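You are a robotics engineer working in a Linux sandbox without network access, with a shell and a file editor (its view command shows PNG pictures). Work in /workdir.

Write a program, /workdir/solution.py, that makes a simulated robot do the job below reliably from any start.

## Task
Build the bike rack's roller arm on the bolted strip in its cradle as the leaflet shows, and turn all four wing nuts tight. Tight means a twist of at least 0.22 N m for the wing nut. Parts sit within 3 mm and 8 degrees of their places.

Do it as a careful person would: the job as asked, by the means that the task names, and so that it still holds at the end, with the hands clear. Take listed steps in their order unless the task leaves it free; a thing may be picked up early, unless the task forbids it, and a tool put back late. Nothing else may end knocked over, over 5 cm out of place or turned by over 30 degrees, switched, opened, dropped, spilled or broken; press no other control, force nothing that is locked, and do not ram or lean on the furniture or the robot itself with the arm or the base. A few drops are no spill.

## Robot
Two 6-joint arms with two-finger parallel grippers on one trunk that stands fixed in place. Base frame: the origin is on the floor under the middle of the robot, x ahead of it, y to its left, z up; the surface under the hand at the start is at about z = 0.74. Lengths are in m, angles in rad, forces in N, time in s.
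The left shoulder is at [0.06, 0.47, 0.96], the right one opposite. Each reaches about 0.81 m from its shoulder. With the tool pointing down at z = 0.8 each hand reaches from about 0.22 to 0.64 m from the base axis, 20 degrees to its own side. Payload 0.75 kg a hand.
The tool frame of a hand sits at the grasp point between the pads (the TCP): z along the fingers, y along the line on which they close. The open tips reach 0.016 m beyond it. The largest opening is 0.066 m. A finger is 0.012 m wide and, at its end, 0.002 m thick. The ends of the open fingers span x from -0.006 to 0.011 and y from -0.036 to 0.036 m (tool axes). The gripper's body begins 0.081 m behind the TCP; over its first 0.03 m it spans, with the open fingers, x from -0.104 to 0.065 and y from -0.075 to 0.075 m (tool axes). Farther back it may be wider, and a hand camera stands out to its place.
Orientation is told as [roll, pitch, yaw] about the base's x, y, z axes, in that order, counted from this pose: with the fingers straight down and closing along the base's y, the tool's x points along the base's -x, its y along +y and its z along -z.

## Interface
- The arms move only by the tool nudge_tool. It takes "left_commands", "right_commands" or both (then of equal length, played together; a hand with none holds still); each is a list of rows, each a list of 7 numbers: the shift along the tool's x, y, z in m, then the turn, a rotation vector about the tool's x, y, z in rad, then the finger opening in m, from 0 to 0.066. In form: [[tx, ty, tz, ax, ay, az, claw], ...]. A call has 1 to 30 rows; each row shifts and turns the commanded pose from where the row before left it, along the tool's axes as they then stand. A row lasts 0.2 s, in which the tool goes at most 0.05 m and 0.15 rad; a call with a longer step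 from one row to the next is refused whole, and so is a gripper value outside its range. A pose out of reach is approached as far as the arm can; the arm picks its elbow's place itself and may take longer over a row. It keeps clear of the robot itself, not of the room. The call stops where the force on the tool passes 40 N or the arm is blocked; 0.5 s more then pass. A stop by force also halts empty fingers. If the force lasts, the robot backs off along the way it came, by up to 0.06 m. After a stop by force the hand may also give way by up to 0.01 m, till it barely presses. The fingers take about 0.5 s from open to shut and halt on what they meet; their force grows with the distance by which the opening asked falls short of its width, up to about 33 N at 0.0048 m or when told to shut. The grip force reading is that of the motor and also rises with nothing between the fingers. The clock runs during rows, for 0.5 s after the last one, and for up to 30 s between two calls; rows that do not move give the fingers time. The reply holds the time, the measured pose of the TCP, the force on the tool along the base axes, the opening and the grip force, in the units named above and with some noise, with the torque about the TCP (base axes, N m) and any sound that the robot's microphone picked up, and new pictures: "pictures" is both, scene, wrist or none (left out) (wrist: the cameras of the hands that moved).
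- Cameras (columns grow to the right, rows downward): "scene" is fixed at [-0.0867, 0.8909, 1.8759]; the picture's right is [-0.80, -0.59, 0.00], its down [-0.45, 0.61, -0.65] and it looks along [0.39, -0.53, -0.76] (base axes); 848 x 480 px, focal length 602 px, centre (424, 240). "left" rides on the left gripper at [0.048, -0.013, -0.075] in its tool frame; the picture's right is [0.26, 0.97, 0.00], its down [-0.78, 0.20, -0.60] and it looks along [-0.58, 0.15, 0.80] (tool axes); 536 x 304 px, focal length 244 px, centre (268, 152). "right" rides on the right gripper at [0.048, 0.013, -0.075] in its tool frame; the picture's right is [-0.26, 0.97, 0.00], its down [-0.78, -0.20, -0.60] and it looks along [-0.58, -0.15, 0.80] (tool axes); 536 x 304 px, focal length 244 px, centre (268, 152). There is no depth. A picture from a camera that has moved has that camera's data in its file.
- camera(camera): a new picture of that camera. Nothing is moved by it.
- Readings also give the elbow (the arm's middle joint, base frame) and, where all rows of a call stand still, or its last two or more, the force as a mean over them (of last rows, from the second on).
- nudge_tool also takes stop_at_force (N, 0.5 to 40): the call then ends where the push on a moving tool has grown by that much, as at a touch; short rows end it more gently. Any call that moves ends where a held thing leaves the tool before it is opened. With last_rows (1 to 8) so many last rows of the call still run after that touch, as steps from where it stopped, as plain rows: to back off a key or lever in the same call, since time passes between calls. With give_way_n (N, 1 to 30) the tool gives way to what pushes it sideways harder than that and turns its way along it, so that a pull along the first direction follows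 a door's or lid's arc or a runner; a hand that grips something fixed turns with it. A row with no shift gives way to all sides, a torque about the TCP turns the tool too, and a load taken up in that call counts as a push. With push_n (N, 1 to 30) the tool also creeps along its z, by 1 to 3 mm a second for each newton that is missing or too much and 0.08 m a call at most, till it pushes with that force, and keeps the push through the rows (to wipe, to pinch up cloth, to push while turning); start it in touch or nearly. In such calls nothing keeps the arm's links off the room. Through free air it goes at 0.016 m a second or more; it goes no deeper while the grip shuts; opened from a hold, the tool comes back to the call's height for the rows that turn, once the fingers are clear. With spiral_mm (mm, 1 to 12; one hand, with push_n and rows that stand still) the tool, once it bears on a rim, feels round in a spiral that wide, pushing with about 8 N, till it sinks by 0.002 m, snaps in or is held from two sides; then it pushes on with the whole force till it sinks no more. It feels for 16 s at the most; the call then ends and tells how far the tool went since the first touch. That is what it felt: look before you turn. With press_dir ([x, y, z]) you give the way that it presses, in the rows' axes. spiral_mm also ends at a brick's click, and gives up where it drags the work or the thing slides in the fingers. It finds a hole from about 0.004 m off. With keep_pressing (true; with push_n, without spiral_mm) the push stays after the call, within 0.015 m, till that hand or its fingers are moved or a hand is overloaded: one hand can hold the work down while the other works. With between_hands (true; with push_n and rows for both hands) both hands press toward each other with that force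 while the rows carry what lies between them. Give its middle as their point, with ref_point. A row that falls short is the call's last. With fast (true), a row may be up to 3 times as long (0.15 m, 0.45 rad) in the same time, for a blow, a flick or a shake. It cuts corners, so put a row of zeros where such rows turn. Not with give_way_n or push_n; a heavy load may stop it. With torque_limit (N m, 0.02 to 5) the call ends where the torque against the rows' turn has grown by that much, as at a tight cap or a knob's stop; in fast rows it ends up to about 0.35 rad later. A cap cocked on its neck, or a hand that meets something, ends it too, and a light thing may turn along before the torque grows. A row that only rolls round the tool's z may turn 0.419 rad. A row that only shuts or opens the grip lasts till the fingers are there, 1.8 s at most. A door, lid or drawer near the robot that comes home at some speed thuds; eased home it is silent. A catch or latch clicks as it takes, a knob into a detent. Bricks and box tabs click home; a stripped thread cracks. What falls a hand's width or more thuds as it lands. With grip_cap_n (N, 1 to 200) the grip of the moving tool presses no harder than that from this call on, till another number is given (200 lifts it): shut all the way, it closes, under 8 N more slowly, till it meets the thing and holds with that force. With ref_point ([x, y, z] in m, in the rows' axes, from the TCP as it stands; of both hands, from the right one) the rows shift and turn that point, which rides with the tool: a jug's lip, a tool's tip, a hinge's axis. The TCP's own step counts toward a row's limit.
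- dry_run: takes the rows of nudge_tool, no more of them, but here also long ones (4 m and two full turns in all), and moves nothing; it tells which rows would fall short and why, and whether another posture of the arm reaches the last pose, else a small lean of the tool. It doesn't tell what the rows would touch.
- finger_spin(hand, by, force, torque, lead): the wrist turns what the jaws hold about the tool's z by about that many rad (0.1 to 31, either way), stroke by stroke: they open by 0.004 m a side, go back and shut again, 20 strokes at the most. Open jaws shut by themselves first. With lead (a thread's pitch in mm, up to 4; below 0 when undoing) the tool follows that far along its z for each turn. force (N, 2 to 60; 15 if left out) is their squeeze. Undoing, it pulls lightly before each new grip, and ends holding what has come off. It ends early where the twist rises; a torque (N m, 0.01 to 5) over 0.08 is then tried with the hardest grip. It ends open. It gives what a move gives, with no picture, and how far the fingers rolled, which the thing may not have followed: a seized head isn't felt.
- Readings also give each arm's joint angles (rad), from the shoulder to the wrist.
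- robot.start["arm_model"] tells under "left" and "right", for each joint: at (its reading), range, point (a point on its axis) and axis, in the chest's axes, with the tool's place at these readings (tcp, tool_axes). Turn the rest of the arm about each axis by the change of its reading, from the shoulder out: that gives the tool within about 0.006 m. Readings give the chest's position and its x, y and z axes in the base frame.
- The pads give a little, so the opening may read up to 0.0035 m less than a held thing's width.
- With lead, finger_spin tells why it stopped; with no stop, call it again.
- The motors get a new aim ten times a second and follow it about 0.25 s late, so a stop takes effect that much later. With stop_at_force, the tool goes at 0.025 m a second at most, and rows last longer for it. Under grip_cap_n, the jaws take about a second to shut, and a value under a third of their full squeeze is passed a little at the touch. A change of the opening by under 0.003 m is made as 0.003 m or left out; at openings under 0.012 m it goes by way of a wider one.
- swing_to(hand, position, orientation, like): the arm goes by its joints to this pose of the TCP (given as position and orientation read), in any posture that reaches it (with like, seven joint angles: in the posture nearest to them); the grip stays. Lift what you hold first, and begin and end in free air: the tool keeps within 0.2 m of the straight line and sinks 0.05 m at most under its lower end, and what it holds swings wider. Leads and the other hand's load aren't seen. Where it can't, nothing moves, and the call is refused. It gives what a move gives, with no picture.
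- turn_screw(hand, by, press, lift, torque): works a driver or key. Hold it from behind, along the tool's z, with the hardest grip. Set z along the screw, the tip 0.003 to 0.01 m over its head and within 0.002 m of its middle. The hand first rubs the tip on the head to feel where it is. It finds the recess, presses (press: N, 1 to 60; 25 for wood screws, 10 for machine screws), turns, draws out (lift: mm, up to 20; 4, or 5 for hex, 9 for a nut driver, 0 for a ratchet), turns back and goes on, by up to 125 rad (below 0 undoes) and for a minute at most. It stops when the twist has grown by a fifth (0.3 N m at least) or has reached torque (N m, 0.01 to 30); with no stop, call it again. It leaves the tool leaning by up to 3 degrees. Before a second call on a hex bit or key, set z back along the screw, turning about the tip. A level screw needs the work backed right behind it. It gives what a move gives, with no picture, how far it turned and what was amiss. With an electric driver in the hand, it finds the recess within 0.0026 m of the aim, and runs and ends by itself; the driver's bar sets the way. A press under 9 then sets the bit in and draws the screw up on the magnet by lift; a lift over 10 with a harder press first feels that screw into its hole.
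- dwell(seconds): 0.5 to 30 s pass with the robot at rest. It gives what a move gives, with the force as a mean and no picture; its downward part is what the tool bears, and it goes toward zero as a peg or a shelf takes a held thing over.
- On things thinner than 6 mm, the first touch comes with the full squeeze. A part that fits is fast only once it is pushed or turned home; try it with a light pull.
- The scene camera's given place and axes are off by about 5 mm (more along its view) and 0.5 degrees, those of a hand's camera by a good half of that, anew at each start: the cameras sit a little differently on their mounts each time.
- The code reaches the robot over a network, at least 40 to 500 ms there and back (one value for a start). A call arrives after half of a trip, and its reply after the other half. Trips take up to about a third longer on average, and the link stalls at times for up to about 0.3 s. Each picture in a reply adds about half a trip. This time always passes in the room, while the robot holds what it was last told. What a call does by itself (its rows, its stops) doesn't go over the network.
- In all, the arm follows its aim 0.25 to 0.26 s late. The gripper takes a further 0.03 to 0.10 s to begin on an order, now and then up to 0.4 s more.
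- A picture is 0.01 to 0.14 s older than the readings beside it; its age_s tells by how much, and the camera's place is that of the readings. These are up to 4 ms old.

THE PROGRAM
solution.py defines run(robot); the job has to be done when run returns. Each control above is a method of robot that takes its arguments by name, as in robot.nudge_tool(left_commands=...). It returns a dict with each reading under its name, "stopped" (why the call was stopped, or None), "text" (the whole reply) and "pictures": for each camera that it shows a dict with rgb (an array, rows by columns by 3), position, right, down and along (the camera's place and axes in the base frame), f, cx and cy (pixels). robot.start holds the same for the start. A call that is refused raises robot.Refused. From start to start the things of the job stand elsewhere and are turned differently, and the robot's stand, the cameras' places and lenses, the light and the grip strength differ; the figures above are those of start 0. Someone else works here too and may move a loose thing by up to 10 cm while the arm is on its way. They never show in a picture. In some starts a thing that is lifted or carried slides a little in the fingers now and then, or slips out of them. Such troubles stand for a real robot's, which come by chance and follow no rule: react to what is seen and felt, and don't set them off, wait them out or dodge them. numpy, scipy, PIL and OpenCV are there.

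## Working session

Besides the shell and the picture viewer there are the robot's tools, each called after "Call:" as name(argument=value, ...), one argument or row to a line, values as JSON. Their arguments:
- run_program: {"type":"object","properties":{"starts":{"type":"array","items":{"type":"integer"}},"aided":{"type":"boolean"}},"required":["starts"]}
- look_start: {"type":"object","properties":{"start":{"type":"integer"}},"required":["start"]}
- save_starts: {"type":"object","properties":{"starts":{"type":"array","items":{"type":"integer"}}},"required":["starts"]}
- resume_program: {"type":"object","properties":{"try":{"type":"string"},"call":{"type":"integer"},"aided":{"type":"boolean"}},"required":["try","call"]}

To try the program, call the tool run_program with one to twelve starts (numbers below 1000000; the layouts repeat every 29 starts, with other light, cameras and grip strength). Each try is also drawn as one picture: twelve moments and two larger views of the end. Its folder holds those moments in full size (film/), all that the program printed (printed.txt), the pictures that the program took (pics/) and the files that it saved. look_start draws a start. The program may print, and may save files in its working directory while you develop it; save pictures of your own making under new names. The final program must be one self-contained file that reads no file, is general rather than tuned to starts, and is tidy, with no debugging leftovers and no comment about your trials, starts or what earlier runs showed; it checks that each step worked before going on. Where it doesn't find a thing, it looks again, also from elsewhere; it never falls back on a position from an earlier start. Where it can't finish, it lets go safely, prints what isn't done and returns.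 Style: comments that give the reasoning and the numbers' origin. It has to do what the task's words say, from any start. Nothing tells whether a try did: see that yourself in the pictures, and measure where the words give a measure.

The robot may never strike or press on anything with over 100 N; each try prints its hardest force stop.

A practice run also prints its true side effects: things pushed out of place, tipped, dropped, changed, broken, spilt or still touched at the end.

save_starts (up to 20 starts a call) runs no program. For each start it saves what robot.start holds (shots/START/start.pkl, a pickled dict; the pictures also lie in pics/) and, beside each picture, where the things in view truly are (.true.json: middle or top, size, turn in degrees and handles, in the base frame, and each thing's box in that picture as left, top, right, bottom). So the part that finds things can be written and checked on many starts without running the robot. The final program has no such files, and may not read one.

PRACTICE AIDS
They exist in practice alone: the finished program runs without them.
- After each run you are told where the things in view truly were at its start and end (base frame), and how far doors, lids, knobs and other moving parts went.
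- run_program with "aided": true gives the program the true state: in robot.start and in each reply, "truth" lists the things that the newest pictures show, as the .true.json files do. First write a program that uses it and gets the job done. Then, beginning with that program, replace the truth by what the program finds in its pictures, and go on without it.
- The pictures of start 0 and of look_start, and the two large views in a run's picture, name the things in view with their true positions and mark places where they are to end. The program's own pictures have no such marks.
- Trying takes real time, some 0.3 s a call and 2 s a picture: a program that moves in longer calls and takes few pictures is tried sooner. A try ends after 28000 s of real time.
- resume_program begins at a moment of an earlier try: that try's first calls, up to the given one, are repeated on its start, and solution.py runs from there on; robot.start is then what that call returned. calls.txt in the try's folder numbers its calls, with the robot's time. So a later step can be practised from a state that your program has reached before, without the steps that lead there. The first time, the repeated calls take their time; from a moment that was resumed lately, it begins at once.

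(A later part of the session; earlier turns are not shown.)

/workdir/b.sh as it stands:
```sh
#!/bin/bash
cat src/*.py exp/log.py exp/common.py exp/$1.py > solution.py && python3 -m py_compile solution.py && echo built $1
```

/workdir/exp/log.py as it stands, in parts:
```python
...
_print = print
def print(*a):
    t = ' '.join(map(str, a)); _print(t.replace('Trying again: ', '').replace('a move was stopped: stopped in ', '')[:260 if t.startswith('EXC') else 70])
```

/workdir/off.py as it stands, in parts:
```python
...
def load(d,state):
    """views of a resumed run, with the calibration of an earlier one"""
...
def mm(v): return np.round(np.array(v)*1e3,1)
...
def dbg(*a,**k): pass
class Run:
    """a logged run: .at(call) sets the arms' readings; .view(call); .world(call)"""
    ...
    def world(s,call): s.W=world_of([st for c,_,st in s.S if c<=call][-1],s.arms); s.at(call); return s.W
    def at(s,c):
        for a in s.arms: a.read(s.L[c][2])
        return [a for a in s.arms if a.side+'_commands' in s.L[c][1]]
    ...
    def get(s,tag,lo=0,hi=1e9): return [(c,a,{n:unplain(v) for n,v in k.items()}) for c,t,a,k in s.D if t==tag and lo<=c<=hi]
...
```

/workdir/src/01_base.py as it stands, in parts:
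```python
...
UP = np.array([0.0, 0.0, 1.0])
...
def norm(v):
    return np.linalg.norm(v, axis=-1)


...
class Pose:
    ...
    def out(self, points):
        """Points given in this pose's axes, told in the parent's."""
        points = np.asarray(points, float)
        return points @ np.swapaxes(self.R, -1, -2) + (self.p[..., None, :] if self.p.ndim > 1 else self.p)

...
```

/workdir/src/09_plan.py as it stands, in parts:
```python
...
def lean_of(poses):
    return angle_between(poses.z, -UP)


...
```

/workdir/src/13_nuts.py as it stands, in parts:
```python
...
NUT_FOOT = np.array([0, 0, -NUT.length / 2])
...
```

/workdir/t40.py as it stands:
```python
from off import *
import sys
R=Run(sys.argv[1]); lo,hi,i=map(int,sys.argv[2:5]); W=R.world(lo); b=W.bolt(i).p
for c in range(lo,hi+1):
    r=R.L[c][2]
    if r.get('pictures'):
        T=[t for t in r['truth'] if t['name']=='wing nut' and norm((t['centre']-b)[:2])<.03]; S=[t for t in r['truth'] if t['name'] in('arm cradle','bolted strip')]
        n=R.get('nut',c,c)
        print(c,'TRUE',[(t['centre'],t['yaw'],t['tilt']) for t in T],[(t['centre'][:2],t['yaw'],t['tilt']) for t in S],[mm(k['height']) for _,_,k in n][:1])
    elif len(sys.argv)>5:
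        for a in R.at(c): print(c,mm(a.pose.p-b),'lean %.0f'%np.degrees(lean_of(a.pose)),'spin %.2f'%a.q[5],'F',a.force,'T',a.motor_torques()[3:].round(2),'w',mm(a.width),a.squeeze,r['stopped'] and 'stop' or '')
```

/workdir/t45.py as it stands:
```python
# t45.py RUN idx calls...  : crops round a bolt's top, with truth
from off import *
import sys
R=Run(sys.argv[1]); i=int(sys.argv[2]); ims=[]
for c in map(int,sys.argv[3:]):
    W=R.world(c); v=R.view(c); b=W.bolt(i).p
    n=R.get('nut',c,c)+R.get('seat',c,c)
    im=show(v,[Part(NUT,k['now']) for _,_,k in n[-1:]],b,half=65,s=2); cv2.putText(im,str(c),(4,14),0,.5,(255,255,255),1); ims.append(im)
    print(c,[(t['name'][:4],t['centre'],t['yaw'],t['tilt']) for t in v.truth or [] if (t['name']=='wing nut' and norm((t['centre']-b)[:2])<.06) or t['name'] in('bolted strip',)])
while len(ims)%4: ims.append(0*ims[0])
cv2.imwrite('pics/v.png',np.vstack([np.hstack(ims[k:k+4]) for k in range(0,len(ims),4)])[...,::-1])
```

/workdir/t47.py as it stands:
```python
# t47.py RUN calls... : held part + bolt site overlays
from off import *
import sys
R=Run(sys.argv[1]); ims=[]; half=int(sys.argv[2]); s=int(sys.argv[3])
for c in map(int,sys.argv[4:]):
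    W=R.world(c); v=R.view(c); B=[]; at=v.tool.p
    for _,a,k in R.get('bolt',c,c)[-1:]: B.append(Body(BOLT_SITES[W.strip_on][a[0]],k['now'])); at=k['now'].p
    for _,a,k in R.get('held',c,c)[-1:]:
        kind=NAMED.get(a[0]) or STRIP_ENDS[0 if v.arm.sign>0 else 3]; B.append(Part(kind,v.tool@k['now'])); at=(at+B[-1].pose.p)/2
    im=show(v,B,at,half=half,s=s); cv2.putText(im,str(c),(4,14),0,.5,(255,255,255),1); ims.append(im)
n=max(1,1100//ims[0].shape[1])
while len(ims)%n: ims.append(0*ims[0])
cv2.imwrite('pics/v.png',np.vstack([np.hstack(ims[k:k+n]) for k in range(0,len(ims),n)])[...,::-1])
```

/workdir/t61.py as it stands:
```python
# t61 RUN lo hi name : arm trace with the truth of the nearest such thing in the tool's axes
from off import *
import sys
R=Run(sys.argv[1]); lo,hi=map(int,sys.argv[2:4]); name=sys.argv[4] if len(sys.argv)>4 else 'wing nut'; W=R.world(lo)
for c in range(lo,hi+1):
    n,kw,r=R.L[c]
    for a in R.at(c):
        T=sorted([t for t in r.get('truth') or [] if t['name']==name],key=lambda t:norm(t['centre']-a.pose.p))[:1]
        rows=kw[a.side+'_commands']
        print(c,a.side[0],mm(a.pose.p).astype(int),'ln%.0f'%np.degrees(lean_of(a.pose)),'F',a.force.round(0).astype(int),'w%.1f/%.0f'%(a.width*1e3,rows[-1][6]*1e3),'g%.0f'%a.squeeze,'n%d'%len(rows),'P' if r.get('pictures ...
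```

```bash
cd /workdir && python3 d.py 026_start10 pressed,second,before,held 409 436 | cut -c1-170; python3 t61.py 026_start10 418 434 "top strip" | cut -c1-130; python3 d.py 026_start8 pressed,second,before 455 481 | cut -c1-170
```

```text
410 held top strip share=0.61 count=49 now=[-1.1 -1.4 -0.2][2 -0 1]
411 held top strip share=0.69 count=39 now=[0.3 -2.7 -1.2][3 -0 1]
413 held top strip share=0.59 count=48 now=[0.3 -0.1 -0.2][-0 -0 0]
414 held top strip share=0.78 count=42 now=[-0.1 0.0 -0.2][4 -0 3]
416 held top strip share=0.64 count=48 now=[-0.1 0.0 0.1][1 -1 0]
417 held top strip share=0.70 count=41 now=[-0.2 -0.2 -0.2][1 0 0]
422 held top strip share=0.65 count=46 now=[0.1 -0.0 -0.1][-0 -0 -0]
423 held top strip share=0.75 count=42 now=[-0.3 -0.3 0.3][-1 -0 -1]
423 second share=0.62 0.95 off=[-0.2 -0.0 -0.0] [-0.1 -0.0 -0.0]
424 before off=[0.8 -1.0 14.6] [0.6 -0.6 14.7]
426 held top strip share=0.64 count=47 now=[-0.4 0.1 0.2][-0 -0 -0]
427 held top strip share=0.74 count=41 now=[0.4 -0.1 -1.5][-1 -0 -1]
427 pressed top strip depth=[2.3] off=[2.2 0.1 6.8 1.8 0.0 8.2] tilt=0.01 0.06
429 held top strip share=0.68 count=47 now=[-1.3 0.2 0.7][-3 1 -1]
430 held top strip share=0.69 count=38 now=[5.2 0.0 -9.2][4 -0 3]
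430 pressed top strip depth=[-3.0] off=[1.6 0.8 1.4 -2.5 0.6 13.5] tilt=0.06 0.02
433 held top strip share=0.57 count=49 now=[1.2 -0.2 -0.6][2 -0 1]
434 held top strip share=0.73 count=38 now=[0.8 0.4 -2.0][0 -0 0]
418 l [523 277 912] ln21 F [-9  2 -1] w37.8/0 g21 n4  [([518, 32, 909], -90, 2)]  
418 r [ 524 -226  908] ln38 F [-7 -2  0] w37.2/0 g17 n4  [([518, 32, 909], -90, 2)]  
419 l [521 274 907] ln21 F [-6  2 -1] w37.8/0 g21 n1  [([518, 30, 906], -90, 3)]  
419 r [ 526 -229  904] ln38 F [0 0 2] w37.2/0 g20 n1  [([518, 30, 906], -90, 3)]  
420 l [522 274 905] ln21 F [-7  2  0] w37.8/0 g20 n1  [([518, 29, 903], -90, 3)]  
420 r [ 525 -229  901] ln38 F [1 0 2] w37.2/0 g20 n1  [([518, 29, 903], -90, 3)]  
421 l [522 273 904] ln21 F [-8  2  1] w37.8/0 g21 n1  [([518, 29, 901], -90, 3)]  
421 r [ 524 -230  899] ln38 F [0 0 3] w37.2/0 g21 n1  [([518, 29, 901], -90, 3)]  
422 l [522 273 904] ln21 F [-7  2  0] w37.8/0 g21 n1 P [([518, 29, 901], -90, 3)]  
423 r [ 524 -230  899] ln38 F [1 0 3] w37.2/0 g21 n1 P [([518, 29, 901], -90, 3)]  
424 l [523 273 900] ln21 F [2 0 2] w37.8/0 g21 n1  [([519, 29, 898], -90, 3)]  
424 r [ 525 -230  895] ln38 F [ 2 -1  2] w37.2/0 g21 n1  [([519, 29, 898], -90, 3)]  
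425 l [524 274 893] ln22 F [ 2  2 12] w37.8/0 g21 n8  [([520, 30, 891], -90, 2)]  
425 r [ 527 -229  887] ln39 F [-1 -3 11] w36.8/0 g20 n8  [([520, 30, 891], -90, 2)]  
426 l [524 274 893] ln22 F [ 2  2 12] w37.8/0 g21 n1 P [([520, 30, 891], -90, 2)]  
427 r [ 527 -229  887] ln39 F [-2 -2 11] w36.8/0 g20 n1 P [([520, 30, 891], -90, 2)]  
428 l [524 274 889] ln22 F [ 2  1 11] w37.8/0 g20 n4  [([518, 30, 891], -91, 2)]  
428 r [ 527 -228  883] ln40 F [ 2  0 11] w34.8/0 g20 n4  [([518, 30, 891], -91, 2)]  
429 l [524 274 889] ln22 F [ 3 -1 12] w37.8/0 g21 n1 P [([518, 30, 891], -91, 2)]  
430 r [ 527 -228  883] ln40 F [ 2  0 10] w34.8/0 g20 n1 P [([518, 30, 891], -91, 2)]  
431 l [522 273 919] ln22 F [ 2  0 -6] w37.8/0 g22 n4  [([516, 29, 919], -91, 2)]  
431 r [ 526 -228  908] ln39 F [ 1  1 -7] w34.6/0 g20 n4  [([516, 29, 919], -91, 2)]  
432 l [497 287 918] ln21 F [11 -2 -2] w37.8/0 g21 n3  [([493, 43, 914], -90, 1)]  
432 r [ 505 -215  900] ln40 F [ 9  4 -4] w34.6/0 g20 n3  [([493, 43, 914], -90, 1)]  
433 l [497 287 918] ln21 F [11 -2 -2] w37.8/0 g21 n1 P [([493, 43, 914], -90, 1)]  
434 r [ 505 -215  900] ln40 F [ 9  2 -3] w34.6/0 g20 n1 P [([493, 43, 914], -90, 1)]  
466 second share=0.00 0.00 off=[0.0 0.0 0.0] [0.0 0.0 0.0]
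468 before off=[1.1 4.3 14.9] [0.5 -4.9 14.8]
471 pressed top strip depth=[2.1] off=[1.1 5.3 8.0 1.4 -4.1 8.4] tilt=0.02 0.04
```

```bash
cd /workdir && python3 t47.py 026_start8 90 1 460 461 474 475 477 478 480 481 680 681 && python3 -c "
from PIL import Image; i=Image.open('/workdir/pics/v.png'); print(i.size)"
```

```text
(1080, 360)
```

View /workdir/pics/v.png

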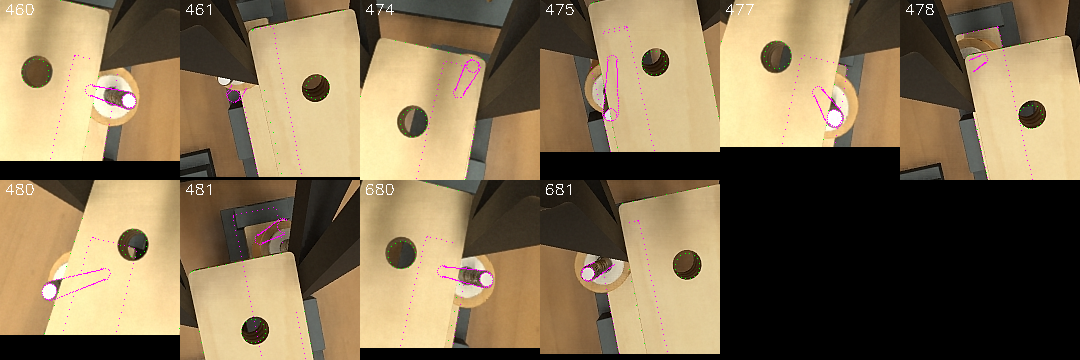

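```bash
cd /workdir && python3 t61.py 026_start10 435 446 "top strip" | cut -c1-150; python3 - <<'E'
import pickle
L=pickle.load(open('/workdir/runs/026_start10/log.pkl','rb'))
print([(c,t['centre'][0],t['yaw']) for c in range(386,451) for t in L[c][2].get('truth',[]) if t['name'] in('bolted strip','arm cradle')][-6:])
print([(c,t['centre']) for c in range(400,451) for t in L[c][2].get('truth',[]) if t['name'] in('rack roller',) and L[c][2].get('pictures')])
E
python3 t61.py 026_start10 1612 1618; python3 t61.py 026_start4 1170 1177;  python3 t61.py 026_start4 1200 1212
```

```text
435 l [497 288 906] ln20 F [0 1 2] w37.8/0 g21 n2  [([493, 44, 902], -90, 2)]  
435 r [ 504 -214  888] ln41 F [2 0 3] w34.6/0 g20 n2  [([493, 44, 902], -90, 2)]  
436 l [605 314 898] ln20 F [-13   3  -2] w37.8/0 g21 n10  [([618, 71, 903], -86, 2)]  
436 r [ 647 -185  892] ln33 F [-16  -6  -2] w33.6/0 g18 n10  [([618, 71, 903], -86, 2)]  
437 l [606 313 787] ln20 F [ 0 -1  2] w37.8/0 g22 n8  [([622, 70, 803], -85, 5)]  
437 r [ 653 -185  803] ln34 F [-15  -8  22] w33.8/0 g19 n8  [([622, 70, 803], -85, 5)]  
438 l [605 311 772] ln20 F [-3  0  2] w37.8/0 g21 n3  [([623, 70, 796], -85, 7)]  
438 r [ 657 -185  805] ln35 F [-15 -10  32] w34.0/0 g19 n3  [([623, 70, 796], -85, 7)]  
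439 l [606 311 771] ln20 F [ 8 -1  0] w55.8/56 g0 n1  [([628, 68, 768], -83, 0)]  
439 r [ 662 -188  806] ln36 F [-16 -10  29] w53.0/56 g0 n1  [([628, 68, 768], -83, 0)]  
440 l [603 313 813] ln20 F [ 3  0 -5] w55.8/56 g0 n4  [([628, 68, 768], -83, 0)]  
441 l [603 313 825] ln20 F [ 2  0 -5] w55.8/56 g0 n1  [([628, 68, 768], -83, 0)]  
442 l [603 313 825] ln20 F [2 0 0] w65.8/66 g0 n1  [([628, 68, 768], -83, 0)]  
443 r [ 659 -177  889] ln38 F [17  5 -2] w56.0/56 g0 n5  [([628, 68, 768], -83, 0)]  
444 r [ 658 -177  889] ln37 F [ 3  2 -3] w66.0/66 g0 n1  [([628, 68, 768], -83, 0)]  
445 r [ 246 -448 1051] ln2 F [4 2 2] w66.0/66 g0 n15  [([628, 68, 768], -83, 0)]  
446 l [535 367 985] ln7 F [11 -2  1] w65.8/66 g0 n14  [([628, 68, 768], -83, 0)]  
[(386, 0.52, -90.0), (387, 0.52, -90.0), (388, 0.52, -90.0), (450, 0.546, -85.0)]
[(400, [0.518, 0.272, 0.818]), (400, [0.519, -0.211, 0.818]), (410, [0.518, 0.272, 0.818]), (410, [0.519, -0.211, 0.818]), (411, [0.518, 0.272, 0.818]), (411, [0.519, -0.211, 0.818]), (413, [0.518, 0.272, 0.818]), (413, [0.519, -0.211, 0.818]), (414, [0.518, 0.272, 0.818]), (414, [0.519, -0.211, 0.818]), (416, [0.518, 0.272, 0.818]), (416, [0.519, -0.211, 0.818]), (417, [0.518, 0.272, 0.818]), (417, [0.519, -0.211, 0.818]), (422, [0.518, 0.272, 0.818]), (422, [0.519, -0.211, 0.818]), (423, [0.518, 0.272, 0.818]), (423, [0.519, -0.211, 0.818]), (426, [0.519, 0.272, 0.818]), (426, [0.52, -0.211, 0.818]), (427, [0.519, 0.272, 0.818]), (427, [0.52, -0.211, 0.818]), (429, [0.518, 0.272, 0.818]), (429, [0.519, -0.211, 0.818]), (430, [0.518, 0.272, 0.818]), (430, [0.519, -0.211, 0.818]), (433, [0.518, 0.272, 0.818]), (433, [0.519, -0.211, 0.818]), (434, [0.518, 0.272, 0.818]), (434, [0.519, -0.211, 0.818]), (447, [0.522, 0.269, 0.818]), (447, [0.567, -0.211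, 0.818]), (449, [0.522, 0.269, 0.818]), (449, [0.567, -0.211, 0.818])]
1612 l [372 258 778] ln0 F [0 0 3] w27.6/28 g0 n4  [([363, 263, 748], 175, 90)]  
1613 l [372 260 764] ln1 F [-5  2  3] w27.6/28 g0 n2  [([363, 263, 748], 175, 90)]  
1614 l [372 259 760] ln1 F [-5  2  4] w27.6/28 g0 n1  [([363, 263, 748], 175, 90)]  
1615 l [373 258 757] ln1 F [-2  1  3] w27.6/28 g0 n1  [([363, 263, 748], 175, 90)]  
1616 l [373 258 756] ln0 F [-2  3  9] w28.0/28 g1 n1  [([363, 263, 748], 175, 90)]  
1617 l [373 258 756] ln1 F [-2  0  1] w14.4/0 g0 n1  [([366, 263, 748], 165, 90)] stopped in row 1 (left hand):  
1618 l [374 258 756] ln0 F [ 3 -3  1] w26.4/26 g0 n1  [([366, 263, 748], 165, 90)]  
1170 l [347 177 802] ln10 F [ 6 -6 -5] w28.1/28 g0 n1  [([359, 180, 748], -179, 90)]  
1171 l [349 175 776] ln12 F [ 2 -1  4] w28.1/28 g0 n4  [([359, 180, 748], -179, 90)]  
1172 l [349 176 765] ln12 F [-2  2  3] w28.1/28 g0 n2  [([359, 180, 748], -179, 90)]  
1173 l [352 178 759] ln11 F [-4  5  3] w28.1/28 g0 n1  [([359, 180, 748], -179, 90)]  
1174 l [354 176 758] ln12 F [-2  3  4] w28.1/28 g0 n1  [([359, 180, 748], -179, 90)]  
1175 l [354 176 757] ln12 F [-5  5  7] w28.2/28 g1 n1  [([359, 180, 748], -179, 90)]  
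1176 l [355 178 757] ln12 F [ 2 -3 -1] w13.9/0 g0 n1  [([360, 181, 748], -175, 90)] stopped in row 1 (left hand):  
1177 l [355 177 757] ln12 F [ 2 -2  0] w25.9/26 g0 n1  [([360, 181, 748], -175, 90)]  
1200 l [352 275 809] ln0 F [ 2 -1 -3] w66.0/66 g0 n1  [([361, 278, 748], -180, 90)]  
1201 l [344 301 796] ln26 F [ 6 -2 -3] w66.0/66 g0 n30  [([361, 278, 748], -180, 90)]  
1202 l [353 313 795] ln31 F [ 6  0 -3] w66.0/66 g0 n7  [([361, 278, 748], -180, 90)]  
1203 l [353 313 795] ln31 F [ 4 -1 -2] w66.0/66 g0 n1 P [([361, 278, 748], -180, 90)]  
1204 l [353 313 796] ln31 F [ 4 -1 -3] w51.0/51 g0 n1  [([361, 278, 748], -180, 90)]  
1205 l [353 303 774] ln31 F [1 0 3] w51.0/51 g0 n4  [([361, 278, 748], -180, 90)]  
1206 l [350 298 762] ln30 F [-6  2  3] w51.0/51 g0 n2  [([361, 278, 748], -180, 90)]  
1207 l [354 295 759] ln30 F [-4  2  3] w51.0/51 g0 n1  [([361, 278, 748], -180, 90)]  
1208 l [354 293 758] ln31 F [-5  5 11] w51.4/51 g2 n1  [([361, 278, 748], -180, 90)]  
1209 l [355 293 758] ln31 F [-2 -1  2] w51.0/51 g0 n1  [([361, 278, 748], -180, 90)]  
1210 l [354 292 758] ln31 F [-1  0  1] w37.2/0 g30 n1  [([363, 276, 749], 179, 87)]  
1211 l [355 292 769] ln31 F [ 3 -2 -7] w37.2/0 g30 n3  [([364, 276, 759], 179, 87)]  
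1212 l [355 292 800] ln31 F [-2  1  1] w0.0/0 g24 n2  [([371, 270, 751], 162, 0)] stopped in row 2 (left hand):  
```

```bash
cd /workdir && grep -n "^ *47[01]\b" runs/026_start7/calls.txt | cut -c1-120; python3 - <<'E'
import pickle
L=pickle.load(open('/workdir/runs/026_start7/log.pkl','rb'))
print(L[471][2]['stopped']); print(L[471][2]['text'][:600])
E
cat > exp/e17.py <<'E'
def main(robot):
    for k in range(4):
        r=robot.dwell(seconds=15); T=[t for t in r['truth'] if t['name']=='wing nut' and t['centre'][2]>.8]
        _print(round(r['left_width']*1e3,1),[(t['centre'],t['yaw'],t['tilt']) for t in T])
        if k==0: robot.camera(camera='left')
    L=pickle.load(open('/workdir/runs/026_start7/log.pkl','rb'))
    r=robot.nudge_tool(**L[471][1]); _print(r['left_width'],r['stopped'])
E
./b.sh e17
```

```text
470:470 789.8 s nudge_tool
471:471 795.1 s nudge_tool
stopped in row 21 (left hand): the held thing left the tool; the commanded pose is now the measured one
time_s: 795.1
left_position: [0.3952, 0.2263, 0.9418]
left_orientation: [-0.651, 0.058, 0.143]
left_force: [-1.5, -0.4, -1.6]
left_wrist_torque: [-0.03, -0.1, 0.15]
left_width: 0.0
left_grasp_force: 23.5
left_joint angles: [0.358, 0.105, 0.0, 1.997, 0.78, 0.906, 0.063]
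left_elbow: [0.1449, 0.4382, 1.2519]
right_position: [0.2505, -0.4492, 1.051]
right_orientation: [0.021, -0.04, 0.014]
right_force: [0.0, -0.8, 1.2]
right_wrist_torque: [-0.01, 0.14, 0.02]
right_width: 0.066
right_grasp_force: 0.0
right_joint angles: [0.091, -0.586, 0.0, 2.133, 0.017, 1.555, 0.075]
right_elbow: [-0.056, -0.4811,
built e17
```

Call:
resume_program(
  try="026_start7",
  call=470,
  aided=true,
)

```text
start 7: the program ran to its end; ended at 860 s after 6 calls; force stops 0; side effects: none; picture: runs/027_start7/film.png
truly, at the start (base frame, m): top strip middle [0.579, 0.104, 0.768], turned -89.0 degrees; rack roller middle [0.386, 0.339, 0.77], turned 15.0 degrees; nylon washer middle [0.395, 0.424, 0.759], turned -89.0 degrees; nylon washer middle [0.394, 0.49, 0.759], turned -89.0 degrees; short spacer middle [0.514, 0.422, 0.763], turned -99.0 degrees; rack roller middle [0.578, -0.29, 0.779], turned -90.0 degrees; nylon washer middle [0.438, -0.291, 0.759], turned -90.0 degrees; nylon washer middle [0.438, -0.357, 0.759], turned -90.0 degrees; short spacer middle [0.508, -0.291, 0.763], turned -90.0 degrees; rope pulley middle [0.508, -0.357, 0.764], turned -90.0 degrees; long spacer middle [0.463, 0.5, 0.784], turned 124.0 degrees; wing nut middle [0.276, 0.403, 0.748], turned 39.0 degrees; wing nut middle [0.335, 0.47, 0.757], turned -122.0 degrees; wing nut middle [0.597, -0.357, 0.757], turned -23.0 degrees; wing nut middle [0.326, -0.302, 0.748], turned 75.0 degrees; bolted strip middle [0.47, 0.08, 0.823], turned -90.0 degrees
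truly, at the end (base frame, m): top strip middle [0.471, 0.079, 0.861], turned -90.0 degrees; rack roller middle [0.47, 0.323, 0.818], turned 16.0 degrees; short spacer middle [0.471, 0.011, 0.797], turned 16.0 degrees; rack roller middle [0.471, -0.16, 0.818], turned -102.0 degrees; short spacer middle [0.471, 0.011, 0.839], turned -165.0 degrees; rope pulley middle [0.471, 0.011, 0.818], turned -155.0 degrees; long spacer middle [0.47, 0.082, 0.818], turned -22.0 degrees; wing nut middle [0.276, 0.403, 0.748], turned 39.0 degrees; wing nut middle [0.117, 0.122, 0.057], turned 106.0 degrees; wing nut middle [0.593, -0.356, 0.757], turned -23.0 degrees; wing nut middle [0.325, -0.302, 0.748], turned 73.0 degrees; bolted strip middle [0.471, 0.08, 0.823], turned -90.0 degrees; arm cradle middle [0.47, 0.08, 0.76], turned -90.0 degrees; strip rest middle [0.579, 0.104, 0.75], turned -90.0 degrees; left peg board middle [0.43, 0.458, 0.751], turned -89.0 degrees; right peg board middle [0.471, -0.325, 0.752], turned -89.0 degrees
37.4 [([0.336, 0.472, 0.925], -126.0, 89)]
37.4 [([0.336, 0.473, 0.927], -126.0, 89)]
37.4 [([0.336, 0.473, 0.927], -126.0, 90)]
37.4 [([0.336, 0.473, 0.927], -126.0, 90)]
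0.0 stopped in row 21 (left hand): the held thing left the tool; the commanded pose is now the measured one
```

```bash
cd /workdir && python3 d.py 026_start7 nut,seat,trouble,bolt,pressed 1555 1620 | cut -c1-170;  python3 d.py 026_start3 nut,seat,trouble,stroke 1040 1104 | cut -c1-170
```

```text
1557 bolt 2 score=0.58 share=0.62 count=142 now=[-2.1 0.1 0.3][-0 0 -0]
1565 pressed wing nut depth=[6.8] off=[0.7 1.0 7.2] tilt=0.05
1570 seat wing nut share=0.59 count=109 now=[1.1 0.5 -0.3][0 0 0]
1574 nut 2 1 share=0.54 score=0.70 now=[1.0 2.1 -0.0][3 2 -4] height=[6.6] turns=0.00
1576 nut 2 2 share=0.38 score=0.46 now=[-0.1 -0.6 -1.2][3 3 -1] height=[5.5] turns=0.00
1576 nut 2 2 share=0.38 score=0.46 now=[-0.1 -0.7 -1.3][3 3 -1] height=[5.4] turns=0.00
1576 nut 2 2 share=0.38 score=0.46 now=[-0.1 -0.6 -1.2][3 3 -1] height=[5.4] turns=0.00
1576 trouble the wing nut is not to be seen on its bolt
1581 bolt 2 score=0.27 share=0.55 count=160 now=[2.2 -0.5 -0.0][0 0 -0]
1581 seat wing nut share=0.25 count=123 now=[0.4 0.2 0.8][-0 0 0]
1581 bolt 2 score=0.27 share=0.46 count=160 now=[1.7 -0.3 -0.4][-0 0 -0]
1581 seat wing nut share=0.31 count=141 now=[1.4 -0.9 3.8][0 0 0]
1041 stroke spin=-1.25 2.84 torque=-0.04 stopped=
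1044 nut 1 1 share=0.63 score=0.81 now=[-1.0 -0.8 -0.0][-0 -0 0] height=[8.9] turns=1.11
1046 nut 1 2 share=0.48 score=0.70 now=[-0.0 0.1 0.1][0 -0 0] height=[9.0] turns=1.11
1049 stroke spin=-1.23 2.84 torque=-0.03 stopped=
1052 nut 1 1 share=0.46 score=0.69 now=[0.0 -0.1 -0.0][0 0 14] height=[8.3] turns=1.61
1054 nut 1 2 share=0.39 score=0.63 now=[0.0 0.0 -0.3][-0 0 0] height=[8.0] turns=1.61
1057 stroke spin=-1.45 2.84 torque=-0.01 stopped=
1060 nut 1 1 share=0.57 score=0.73 now=[-0.2 -0.5 -0.0][-0 -0 -4] height=[7.3] turns=2.15
1062 nut 1 2 share=0.43 score=0.65 now=[0.2 0.4 1.2][-0 -1 0] height=[8.4] turns=2.15
1065 stroke spin=-1.15 2.83 torque=-0.09 stopped=
1068 nut 1 1 share=0.24 score=0.29 now=[0.3 -0.9 0.0][-0 0 12] height=[7.8] turns=2.64
1068 nut 1 1 share=0.30 score=0.35 now=[-0.1 -2.8 0.0][-0 0 23] height=[7.9] turns=2.64
1068 nut 1 1 share=0.29 score=0.40 now=[0.2 -5.1 -0.0][1 1 175] height=[7.8] turns=2.64
1070 nut 1 2 share=0.22 score=0.27 now=[0.0 -0.2 0.1][-0 -1 7] height=[7.9] turns=2.64
1070 nut 1 2 share=0.22 score=0.30 now=[-0.8 -0.3 2.5][-1 1 156] height=[10.3] turns=2.64
1070 nut 1 2 share=0.27 score=0.42 now=[7.0 -0.9 -2.0][-0 0 -4] height=[5.8] turns=2.64
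1070 trouble the wing nut is not to be seen on its bolt
1071 nut 1 1 share=0.24 score=0.30 now=[2.1 1.3 0.0][0 0 -18] height=[7.8] turns=2.64
1071 nut 1 1 share=0.25 score=0.29 now=[0.5 1.3 0.0][1 0 -1] height=[7.8] turns=2.64
1071 nut 1 1 share=0.35 score=0.54 now=[10.9 1.3 0.0][0 -0 107] height=[7.8] turns=2.64
1072 nut 1 2 share=0.26 score=0.32 now=[1.0 -0.8 0.2][1 0 -10] height=[8.0] turns=2.64
1072 nut 1 2 share=0.25 score=0.29 now=[0.4 1.3 0.2][1 0 -1] height=[8.0] turns=2.64
1072 nut 1 2 share=0.35 score=0.54 now=[10.8 1.3 0.2][1 0 106] height=[8.0] turns=2.64
1072 trouble the wing nut is not to be seen on its bolt
1089 nut 1 1 share=0.57 score=0.66 now=[1.8 0.6 0.0][-0 2 -2] height=[7.8] turns=2.64
1091 nut 1 2 share=0.43 score=0.56 now=[-0.1 0.8 1.0][-2 3 -3] height=[8.8] turns=2.64
1091 nut 1 2 share=0.43 score=0.56 now=[-0.1 0.7 0.9][4 3 177] height=[8.7] turns=2.64
1091 nut 1 2 share=0.43 score=0.56 now=[-0.2 0.9 1.1][-2 3 -3] height=[8.9] turns=2.64
1094 stroke spin=-1.15 2.85 torque=-0.04 stopped=
1097 nut 1 1 share=0.29 score=0.37 now=[-1.9 3.0 -0.0][0 -0 -7] height=[8.2] turns=3.13
1097 nut 1 1 share=0.35 score=0.39 now=[2.0 3.0 -0.1][0 -0 102] height=[8.1] turns=3.13
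1097 nut 1 1 share=0.35 score=0.39 now=[1.9 3.5 0.0][-0 0 118] height=[8.2] turns=3.13
1099 nut 1 2 share=0.28 score=0.41 now=[-1.8 1.8 -3.3][1 -0 -8] height=[4.9] turns=3.13
1099 nut 1 2 share=0.29 score=0.42 now=[-2.1 2.6 -2.8][-1 2 165] height=[5.4] turns=3.13
1099 nut 1 2 share=0.29 score=0.43 now=[-3.1 2.5 -1.3][-0 -0 163] height=[6.9] turns=3.13
1099 trouble the wing nut is not to be seen on its bolt
```

```bash
cd /workdir && python3 t45.py 026_start7 2 1570 1574 1576 1581 && cp pics/v.png pics/a.png && python3 t45.py 026_start3 1 1060 1062 1068 1070 && python3 -c "
import cv2,numpy as np; cv2.imwrite('/workdir/pics/v.png',np.vstack([cv2.imread('/workdir/pics/a.png'),cv2.imread('/workdir/pics/v.png')]))"; python3 t40.py 026_start3 1044 1110 1 | cut -c1-150
```

```text
1570 [('wing', [0.469, 0.011, 0.887], 171.0, 0), ('bolt', [0.47, 0.081, 0.823], -90.0, 0)]
1574 [('wing', [0.469, 0.011, 0.887], 171.0, 0), ('bolt', [0.47, 0.081, 0.823], -90.0, 0)]
1576 [('wing', [0.485, 0.002, 0.889], 175.0, 6), ('bolt', [0.479, 0.072, 0.825], -90.0, 6)]
1581 [('wing', [0.474, 0.002, 0.887], 175.0, 0), ('bolt', [0.474, 0.072, 0.823], -90.0, 0)]
1060 [('wing', [0.519, 0.03, 0.885], 22.0, 0), ('bolt', [0.519, 0.03, 0.823], -90.0, 0)]
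1062 [('wing', [0.519, 0.03, 0.885], 22.0, 0), ('bolt', [0.519, 0.03, 0.823], -90.0, 0)]
1068 [('wing', [0.531, 0.03, 0.886], 22.0, 6), ('bolt', [0.524, 0.03, 0.825], -90.0, 6)]
1070 [('wing', [0.531, 0.03, 0.886], 22.0, 6), ('bolt', [0.524, 0.03, 0.825], -90.0, 6)]
1044 TRUE [([0.519, 0.03, 0.886], 27.0, 0)] [([0.519, 0.03], -90.0, 0), ([0.519, 0.03], -90.0, 0)] [np.float64(8.9)]
1046 TRUE [([0.519, 0.03, 0.886], 27.0, 0)] [([0.519, 0.03], -90.0, 0), ([0.519, 0.03], -90.0, 0)] [np.float64(9.0)]
1052 TRUE [([0.519, 0.03, 0.885], -141.0, 0)] [([0.519, 0.03], -90.0, 0), ([0.519, 0.03], -90.0, 0)] [np.float64(8.3)]
1054 TRUE [([0.519, 0.03, 0.885], -141.0, 0)] [([0.519, 0.03], -90.0, 0), ([0.519, 0.03], -90.0, 0)] [np.float64(8.0)]
1060 TRUE [([0.519, 0.03, 0.885], 22.0, 0)] [([0.519, 0.03], -90.0, 0), ([0.519, 0.03], -90.0, 0)] [np.float64(7.3)]
1062 TRUE [([0.519, 0.03, 0.885], 22.0, 0)] [([0.519, 0.03], -90.0, 0), ([0.519, 0.03], -90.0, 0)] [np.float64(8.4)]
1068 TRUE [([0.531, 0.03, 0.886], 22.0, 6)] [([0.524, 0.03], -90.0, 6), ([0.519, 0.03], -90.0, 0)] [np.float64(7.8)]
1070 TRUE [([0.531, 0.03, 0.886], 22.0, 6)] [([0.524, 0.03], -90.0, 6), ([0.519, 0.03], -90.0, 0)] [np.float64(7.9)]
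1071 TRUE [([0.531, 0.03, 0.886], 22.0, 6)] [([0.524, 0.03], -90.0, 6), ([0.519, 0.03], -90.0, 0)] [np.float64(7.8)]
1072 TRUE [([0.531, 0.03, 0.886], 22.0, 6)] [([0.524, 0.03], -90.0, 6), ([0.519, 0.03], -90.0, 0)] [np.float64(8.0)]
1074 TRUE [([0.531, 0.03, 0.886], 22.0, 6)] [] []
1076 TRUE [([0.531, 0.03, 0.886], 22.0, 6)] [] []
1078 TRUE [([0.531, 0.03, 0.886], 22.0, 6)] [([0.524, 0.03], -90.0, 6), ([0.519, 0.03], -90.0, 0)] []
1081 TRUE [([0.531, 0.03, 0.886], 22.0, 6)] [] []
1083 TRUE [([0.531, 0.03, 0.886], 22.0, 6)] [] []
1085 TRUE [([0.531, 0.03, 0.886], 22.0, 6)] [([0.524, 0.03], -90.0, 6)] []
1089 TRUE [([0.531, 0.03, 0.886], 22.0, 6)] [([0.524, 0.03], -90.0, 6)] [np.float64(7.8)]
1091 TRUE [([0.531, 0.03, 0.886], 22.0, 6)] [([0.524, 0.03], -90.0, 6)] [np.float64(8.8)]
1097 TRUE [([0.519, 0.03, 0.884], -170.0, 0)] [([0.519, 0.03], -90.0, 0)] [np.float64(8.2)]
1099 TRUE [([0.519, 0.03, 0.884], -170.0, 0)] [([0.519, 0.03], -90.0, 0)] [np.float64(4.9)]
1102 TRUE [([0.519, 0.03, 0.884], -170.0, 0)] [] []
1104 TRUE [([0.519, 0.03, 0.884], -170.0, 0)] [] []
1106 TRUE [([0.519, 0.03, 0.884], -170.0, 0)] [([0.519, 0.03], -90.0, 0)] []
1109 TRUE [([0.519, 0.03, 0.884], -170.0, 0)] [] []
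```

View /workdir/pics/v.png

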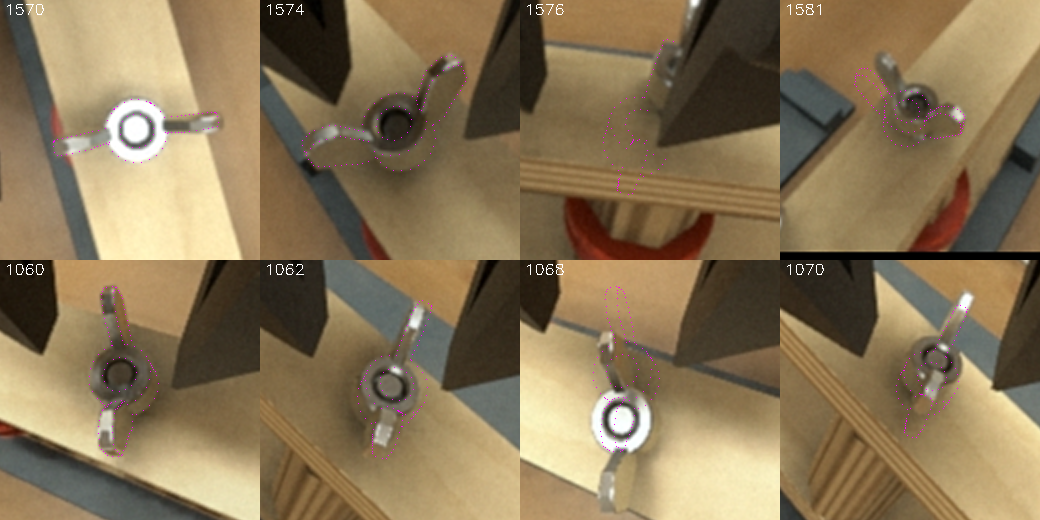

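```bash
cd /workdir && cat > t66.py <<'E'
# strokes: offsets of the fork from the nut
from off import *
import sys
R=Run(sys.argv[1]); lo,hi=int(sys.argv[2]),int(sys.argv[3])
def tru(c,p):
    for cc in range(c,c+1):
        T=[t for t in R.L[cc][2].get('truth',[]) if t['name']=='wing nut' and norm((t['centre']-p)[:2])<.03]; S=[t for t in R.L[cc][2].get('truth',[]) if t['name']=='bolted strip']
        return (T[0]['yaw'],T[0]['tilt'],mm(T[0]['centre']-p).astype(int).tolist()) if T else None
for c,a,k in R.get('astride',lo,hi):
    R.world(c); n=R.get('nut',0,c)[-1]; nut=n[2]['now']; arm=R.at(c)[0]; e=R.get('stroke',c)[0][0]
    def off(cc):
        R.at(cc); t=arm.pose; mid=nut.out(NUT_FOOT)+.013*UP; d=t.p+((mid-t.p)@t.z)*t.z-mid
        tip=t.p+.016*t.z
        return '%s tip%.0f F%s'%(mm(d).round().astype(int),(tip[2]-nut.out(NUT_FOOT)[2])*1e3,arm.force.round().astype(int))
    print(c,'b%d'%n[1][0],arm.side[0],'ln%.0f'%np.degrees(lean_of(arm.pose)),off(c),tru(c,nut.p),'->',off(e),tru(e,nut.p))
E
python3 t66.py 026_start3 1020 1130; python3 t66.py 026_start10 1140 1250; python3 t61.py 026_start7 1571 1576
```

```text
1031 b1 l ln16 [0 0 0] tip5 F[-12  12  -2] (65.0, 0, [-3, 1, 0]) -> [0 2 0] tip0 F[-6  6 -2] (-154.0, 1, [-6, 1, 0])
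1040 b1 l ln16 [ 1 -2  1] tip9 F[ 1 -2  3] (-155.0, 0, [-1, 0, -2]) -> [0 0 0] tip4 F[ 1 -3  2] (29.0, 4, [6, 0, -2])
1048 b1 l ln16 [1 0 0] tip8 F[-12  11  -1] (27.0, 0, [0, 0, -3]) -> [0 1 0] tip4 F[-7  8  0] (-141.0, 6, [10, 0, -2])
1056 b1 l ln16 [ 1 -2  1] tip11 F[-3  2  2] (-141.0, 0, [0, 0, -3]) -> [-1  2 -1] tip2 F[ 3 -3  1] (22.0, 0, [0, 0, -3])
1064 b1 l ln16 [ 1 -2  1] tip11 F[-6  6  2] (22.0, 0, [0, 0, -3]) -> [0 0 0] tip6 F[1 0 2] (22.0, 9, [18, 0, -1])
1093 b1 l ln18 [2 0 0] tip9 F[-12   9  -1] (22.0, 6, [0, 0, -2]) -> [ 1 -1  0] tip6 F[-9  7 -2] (-170.0, 0, [-11, 0, -4])
1121 b1 l ln17 [0 1 0] tip8 F[-3  2  1] (-170.0, 0, [0, 0, -4]) -> [2 2 0] tip5 F[ 5 -5  4] (56.0, 4, [-7, 0, -3])
1130 b1 l ln17 [1 0 0] tip8 F[-10   9  -1] (60.0, 0, [0, -1, -4]) -> [-2  0  0] tip4 F[ 1 -2  0] (-154.0, 2, [3, -1, -4])
1162 b1 l ln23 [ 3 -1  1] tip12 F[-13  12  -2] (60.0, 0, [-4, -1, 0]) -> [2 0 0] tip8 F[ 2 -1  2] (-141.0, 6, [6, 0, 0])
1170 b1 l ln23 [ 2 -2  1] tip13 F[-14  12  -1] (-143.0, 0, [-4, 0, 0]) -> [6 3 1] tip13 F[-9 10  2] (27.0, 2, [0, 0, 0])
1178 b1 l ln23 [ 0 -1  0] tip11 F[-12  11  -1] (27.0, 0, [-5, 0, 0]) -> [3 3 0] tip8 F[-1  2  0] (-151.0, 0, [-5, 0, -1])
1186 b1 l ln24 [ 2 -2  1] tip12 F[-11  10  -1] (-151.0, 0, [-5, -1, -2]) -> [-1 -6  1] tip12 F[ 1 -3  3] (32.0, 3, [0, -1, -1])
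1194 b1 l ln23 [2 0 1] tip12 F[-12  10   1] (41.0, 0, [-4, 0, 0]) -> [-2 -7  1] tip13 F[-7  4  0] (-120.0, 1, [-3, 0, 0])
1203 b1 l ln23 [ 1 -1  0] tip11 F[-12  13  -2] (-100.0, 0, [-4, -1, -1]) -> [0 1 0] tip6 F[-6  6  1] (51.0, 6, [6, -1, 0])
1211 b1 l ln24 [ 1 -1  1] tip12 F[-6  6  1] (26.0, 0, [-5, -2, -1]) -> [-2 -8  2] tip13 F[-14  11   0] (-117.0, 0, [-5, -2, -2])
1219 b1 l ln23 [ 2 -2  1] tip12 F[-4  4  1] (-92.0, 0, [-4, -1, 0]) -> [-2 -2  0] tip6 F[0 0 1] (168.0, 0, [-4, -2, 0])
1227 b1 l ln23 [-1  1  0] tip8 F[-12  10   1] (168.0, 0, [-5, -2, -2]) -> [2 3 0] tip6 F[-8  8 -1] (17.0, 0, [-5, -2, -3])
1238 b1 l ln23 [ 1 -1  1] tip12 F[-13  12  -1] (17.0, 0, [-6, -1, -3]) -> [0 2 0] tip6 F[ 3 -2  2] (-166.0, 0, [-5, -2, -3])
1249 b1 l ln24 [ 1 -2  1] tip13 F[-3  4  2] (-166.0, 0, [-5, -2, -3]) -> [2 3 0] tip8 F[-11  11  -2] (17.0, 0, [-5, -2, -4])
1571 r [ 251 -451 1050] ln3 F [5 0 2] w66.0/66 g0 n16  [([468, -161, 880], 91, 0)]  
1572 l [460  13 912] ln10 F [-12  13  -3] w66.0/66 g0 n20  [([469, 11, 887], 171, 0)]  
1573 l [461  12 912] ln10 F [-13  13  -3] w26.9/27 g0 n1  [([469, 11, 887], 171, 0)]  
1574 l [461  12 912] ln10 F [-13  14  -3] w26.9/27 g0 n1 P [([469, 11, 887], 171, 0)]  
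1575 l [469  24 909] ln10 F [1 2 2] w26.2/27 g0 n6  [([487, 4, 889], 174, 7)]  
1576 l [467  21 908] ln10 F [ 3 -1  5] w26.5/27 g0 n1 P [([485, 2, 889], 175, 6)]  
```

```bash
cd /workdir && cat > t67.py <<'E'
from off import *
import sys,collections
A=collections.defaultdict(list)
for d in sorted(sum([glob.glob('runs/%s*'%a) for a in sys.argv[1:]],[])):
    D,S=pickle.load(open(d+'/dbg.pkl','rb')); before=None; line=''
    for c,t,a,k in D:
        if t=='before': before=np.array(k['off'])
        if t=='pressed':
            o=np.array(k['off'])
            if a[0]=='top strip': line+=' | %d d%.1f b%s o%s'%(c,k['depth']*1e3,mm(before[:,:2]).ravel().tolist() if before is not None else '',mm(o[:,:2]).ravel().tolist())
            elif before is not None: A[a[0]].append((k['depth'],*before[0,:2],*o[0,:2]))
            before=None
    if line: print(d[5:],line)
for n,v in A.items():
    v=np.array(v)*1e3; ok=v[:,0]>(4.5 if n=='wing nut' else 5.5); print(n,len(v),'ok',ok.sum(),'before',v[:,1:3].mean(0).round(1),v[:,1:3].std(0).round(1),'fails',v[~ok].round(1).tolist())
E
python3 t67.py 024 025 026
```

```text
024_start2  | 423 d12.9 b[0.8, 0.0, 0.4, -0.2] o[0.3, -0.6, -0.2, 0.5]
025_start2  | 423 d2.8 b[0.2, -0.9, 1.4, 0.0] o[4.1, -1.2, 3.6, -0.1] | 426 d19.0 b o[-1.8, -0.4, -2.8, 0.4]
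025_start3  | 461 d10.6 b[-0.4, -0.5, -0.1, -0.2] o[-2.1, -1.1, -0.9, -0.2]
025_start4  | 674 d-0.2 b[-0.3, 4.0, -0.8, -4.3] o[4.2, 2.3, 3.4, -4.0] | 687 d-1.3 b[0.8, 3.5, 1.1, -3.0] o[1.8, 2.6, 3.0, -2.8] | 701 d0.1 b[-1.1, 2.9, 0.4, -4.0] o[0.4, 1.9, 2.1, -3.9] | 715 d-1.3 b[-0.9, 3.1, -0.2, -3.7] o[1.3, 3.1, 3.0, -2.3] | 728 d-2.7 b[-1.2, 1.6, 0.4, -4.0] o[1.7, 2.7, 3.5, -2.8] | 742 d-2.2 b[-0.0, 2.7, 0.3, -3.1] o[0.6, 2.9, 2.3, -2.5]
025_start6  | 468 d13.3 b[0.2, -0.0, 0.0, -0.6] o[-0.6, 1.1, -0.5, 0.6]
026_start10  | 427 d2.3 b[0.8, -1.0, 0.6, -0.6] o[2.2, 0.1, 1.8, 0.0] | 430 d-3.0 b o[1.6, 0.8, -2.5, 0.6] | 507 d13.3 b[0.2, 0.0, -1.0, 1.2] o[-0.8, -0.8, 0.0, -0.2]
026_start11  | 458 d12.0 b[0.3, -0.6, 0.7, -1.1] o[-0.7, -0.4, 0.3, -0.6]
026_start3  | 423 d10.3 b[-0.4, 0.7, -0.3, 1.8] o[1.8, -0.0, 0.6, 0.8]
026_start4  | 425 d12.4 b[-0.6, -0.4, 0.6, 0.0] o[-1.0, -2.3, -1.1, -1.0]
026_start6  | 466 d10.5 b[0.2, -0.3, -0.5, -0.1] o[-0.6, 0.1, -0.6, 0.2]
026_start7  | 444 d11.9 b[0.1, -0.0, -0.2, 0.3] o[0.5, -0.3, -0.6, 0.2]
026_start8  | 471 d2.1 b[1.1, 4.3, 0.5, -4.9] o[1.1, 5.3, 1.4, -4.1] | 690 d14.0 b[-0.5, -0.9, 0.2, 0.2] o[-0.1, 0.1, -1.3, 0.6]
washer 62 ok 58 before [-0.3 -0.1] [0.8 0.9] fails [[1.4, -1.5, -0.7, 3.9, -3.0], [4.3, -0.9, -0.9, -0.6, -2.8], [3.8, 1.2, 0.5, -0.5, -1.0], [2.1, -0.6, -0.8, 2.9, -1.5]]
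short spacer 46 ok 28 before [-0.4  0.1] [0.8 1. ] fails [[0.8, 0.5, 0.5, 0.1, -4.1], [1.0, 0.6, 0.5, 2.5, -2.2], [-1.2, -0.5, -0.5, 4.4, 1.4], [0.6, -0.1, -0.4, 4.1, 1.4], [-0.6, -0.0, 0.3, 0.4, -3.2], [-0.1, -0.6, 0.2, 3.0, -2.4], [0.2, -0.5, -0.2, 2.2, 0.7], [-0.1, -2.1, 0.3, 2.7, -0.6], [-0.4, 0.1, 0.1, 3.4, -0.9], [0.3, -1.4, -3.0, 0.5, -2.3], [-0.1, -1.1, -0.8, 1.4, -1.2], [3.9, 0.4, 3.2, 3.2, -5.8], [1.2, -0.2, -0.1, 1.0, -1.3], [-2.0, 0.3, 0.2, 2.1, 1.5], [-1.7, 0.8, 0.5, 2.5, -0.4], [0.1, 0.3, 0.5, 2.4, -1.0], [-1.4, 0.3, 1.5, 1.9, 1.5], [1.8, 0.5, 0.7, -1.1, -2.0]]
roller 29 ok 28 before [-0.  -0.2] [0.6 0.6] fails [[0.1, -1.4, 0.5, 2.2, 1.4]]
pulley 14 ok 14 before [-0.1 -0.5] [1. 1.] fails []
long spacer 16 ok 14 before [-0.9 -0.1] [1.  0.8] fails [[-0.0, -2.6, -0.6, 0.7, -5.3], [-0.4, -1.7, -0.5, 1.4, -3.1]]
wing nut 52 ok 38 before [-0.2 -0. ] [0.9 1.1] fails [[2.6, -1.3, -0.5, 4.3, 1.1], [1.5, -1.6, -2.0, 2.1, -0.8], [1.0, 1.0, 1.1, 2.1, -2.8], [0.6, 0.2, -1.4, 1.9, -0.8], [4.4, 0.8, -0.7, 2.4, 2.0], [0.9, -0.4, -0.0, 1.0, 2.3], [1.7, -0.8, -0.6, 3.2, 2.0], [1.6, -2.0, 1.0, 3.1, -0.7], [4.1, 0.3, 1.0, -1.5, 0.7], [3.5, -0.9, -0.2, 0.0, -0.2], [0.6, -1.2, 2.2, 4.2, -1.3], [3.3, -0.4, 3.0, 1.3, 0.5], [4.3, 0.3, 0.2, 1.1, 0.4], [4.5, -1.7, 1.1, 0.5, 0.3]]
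```

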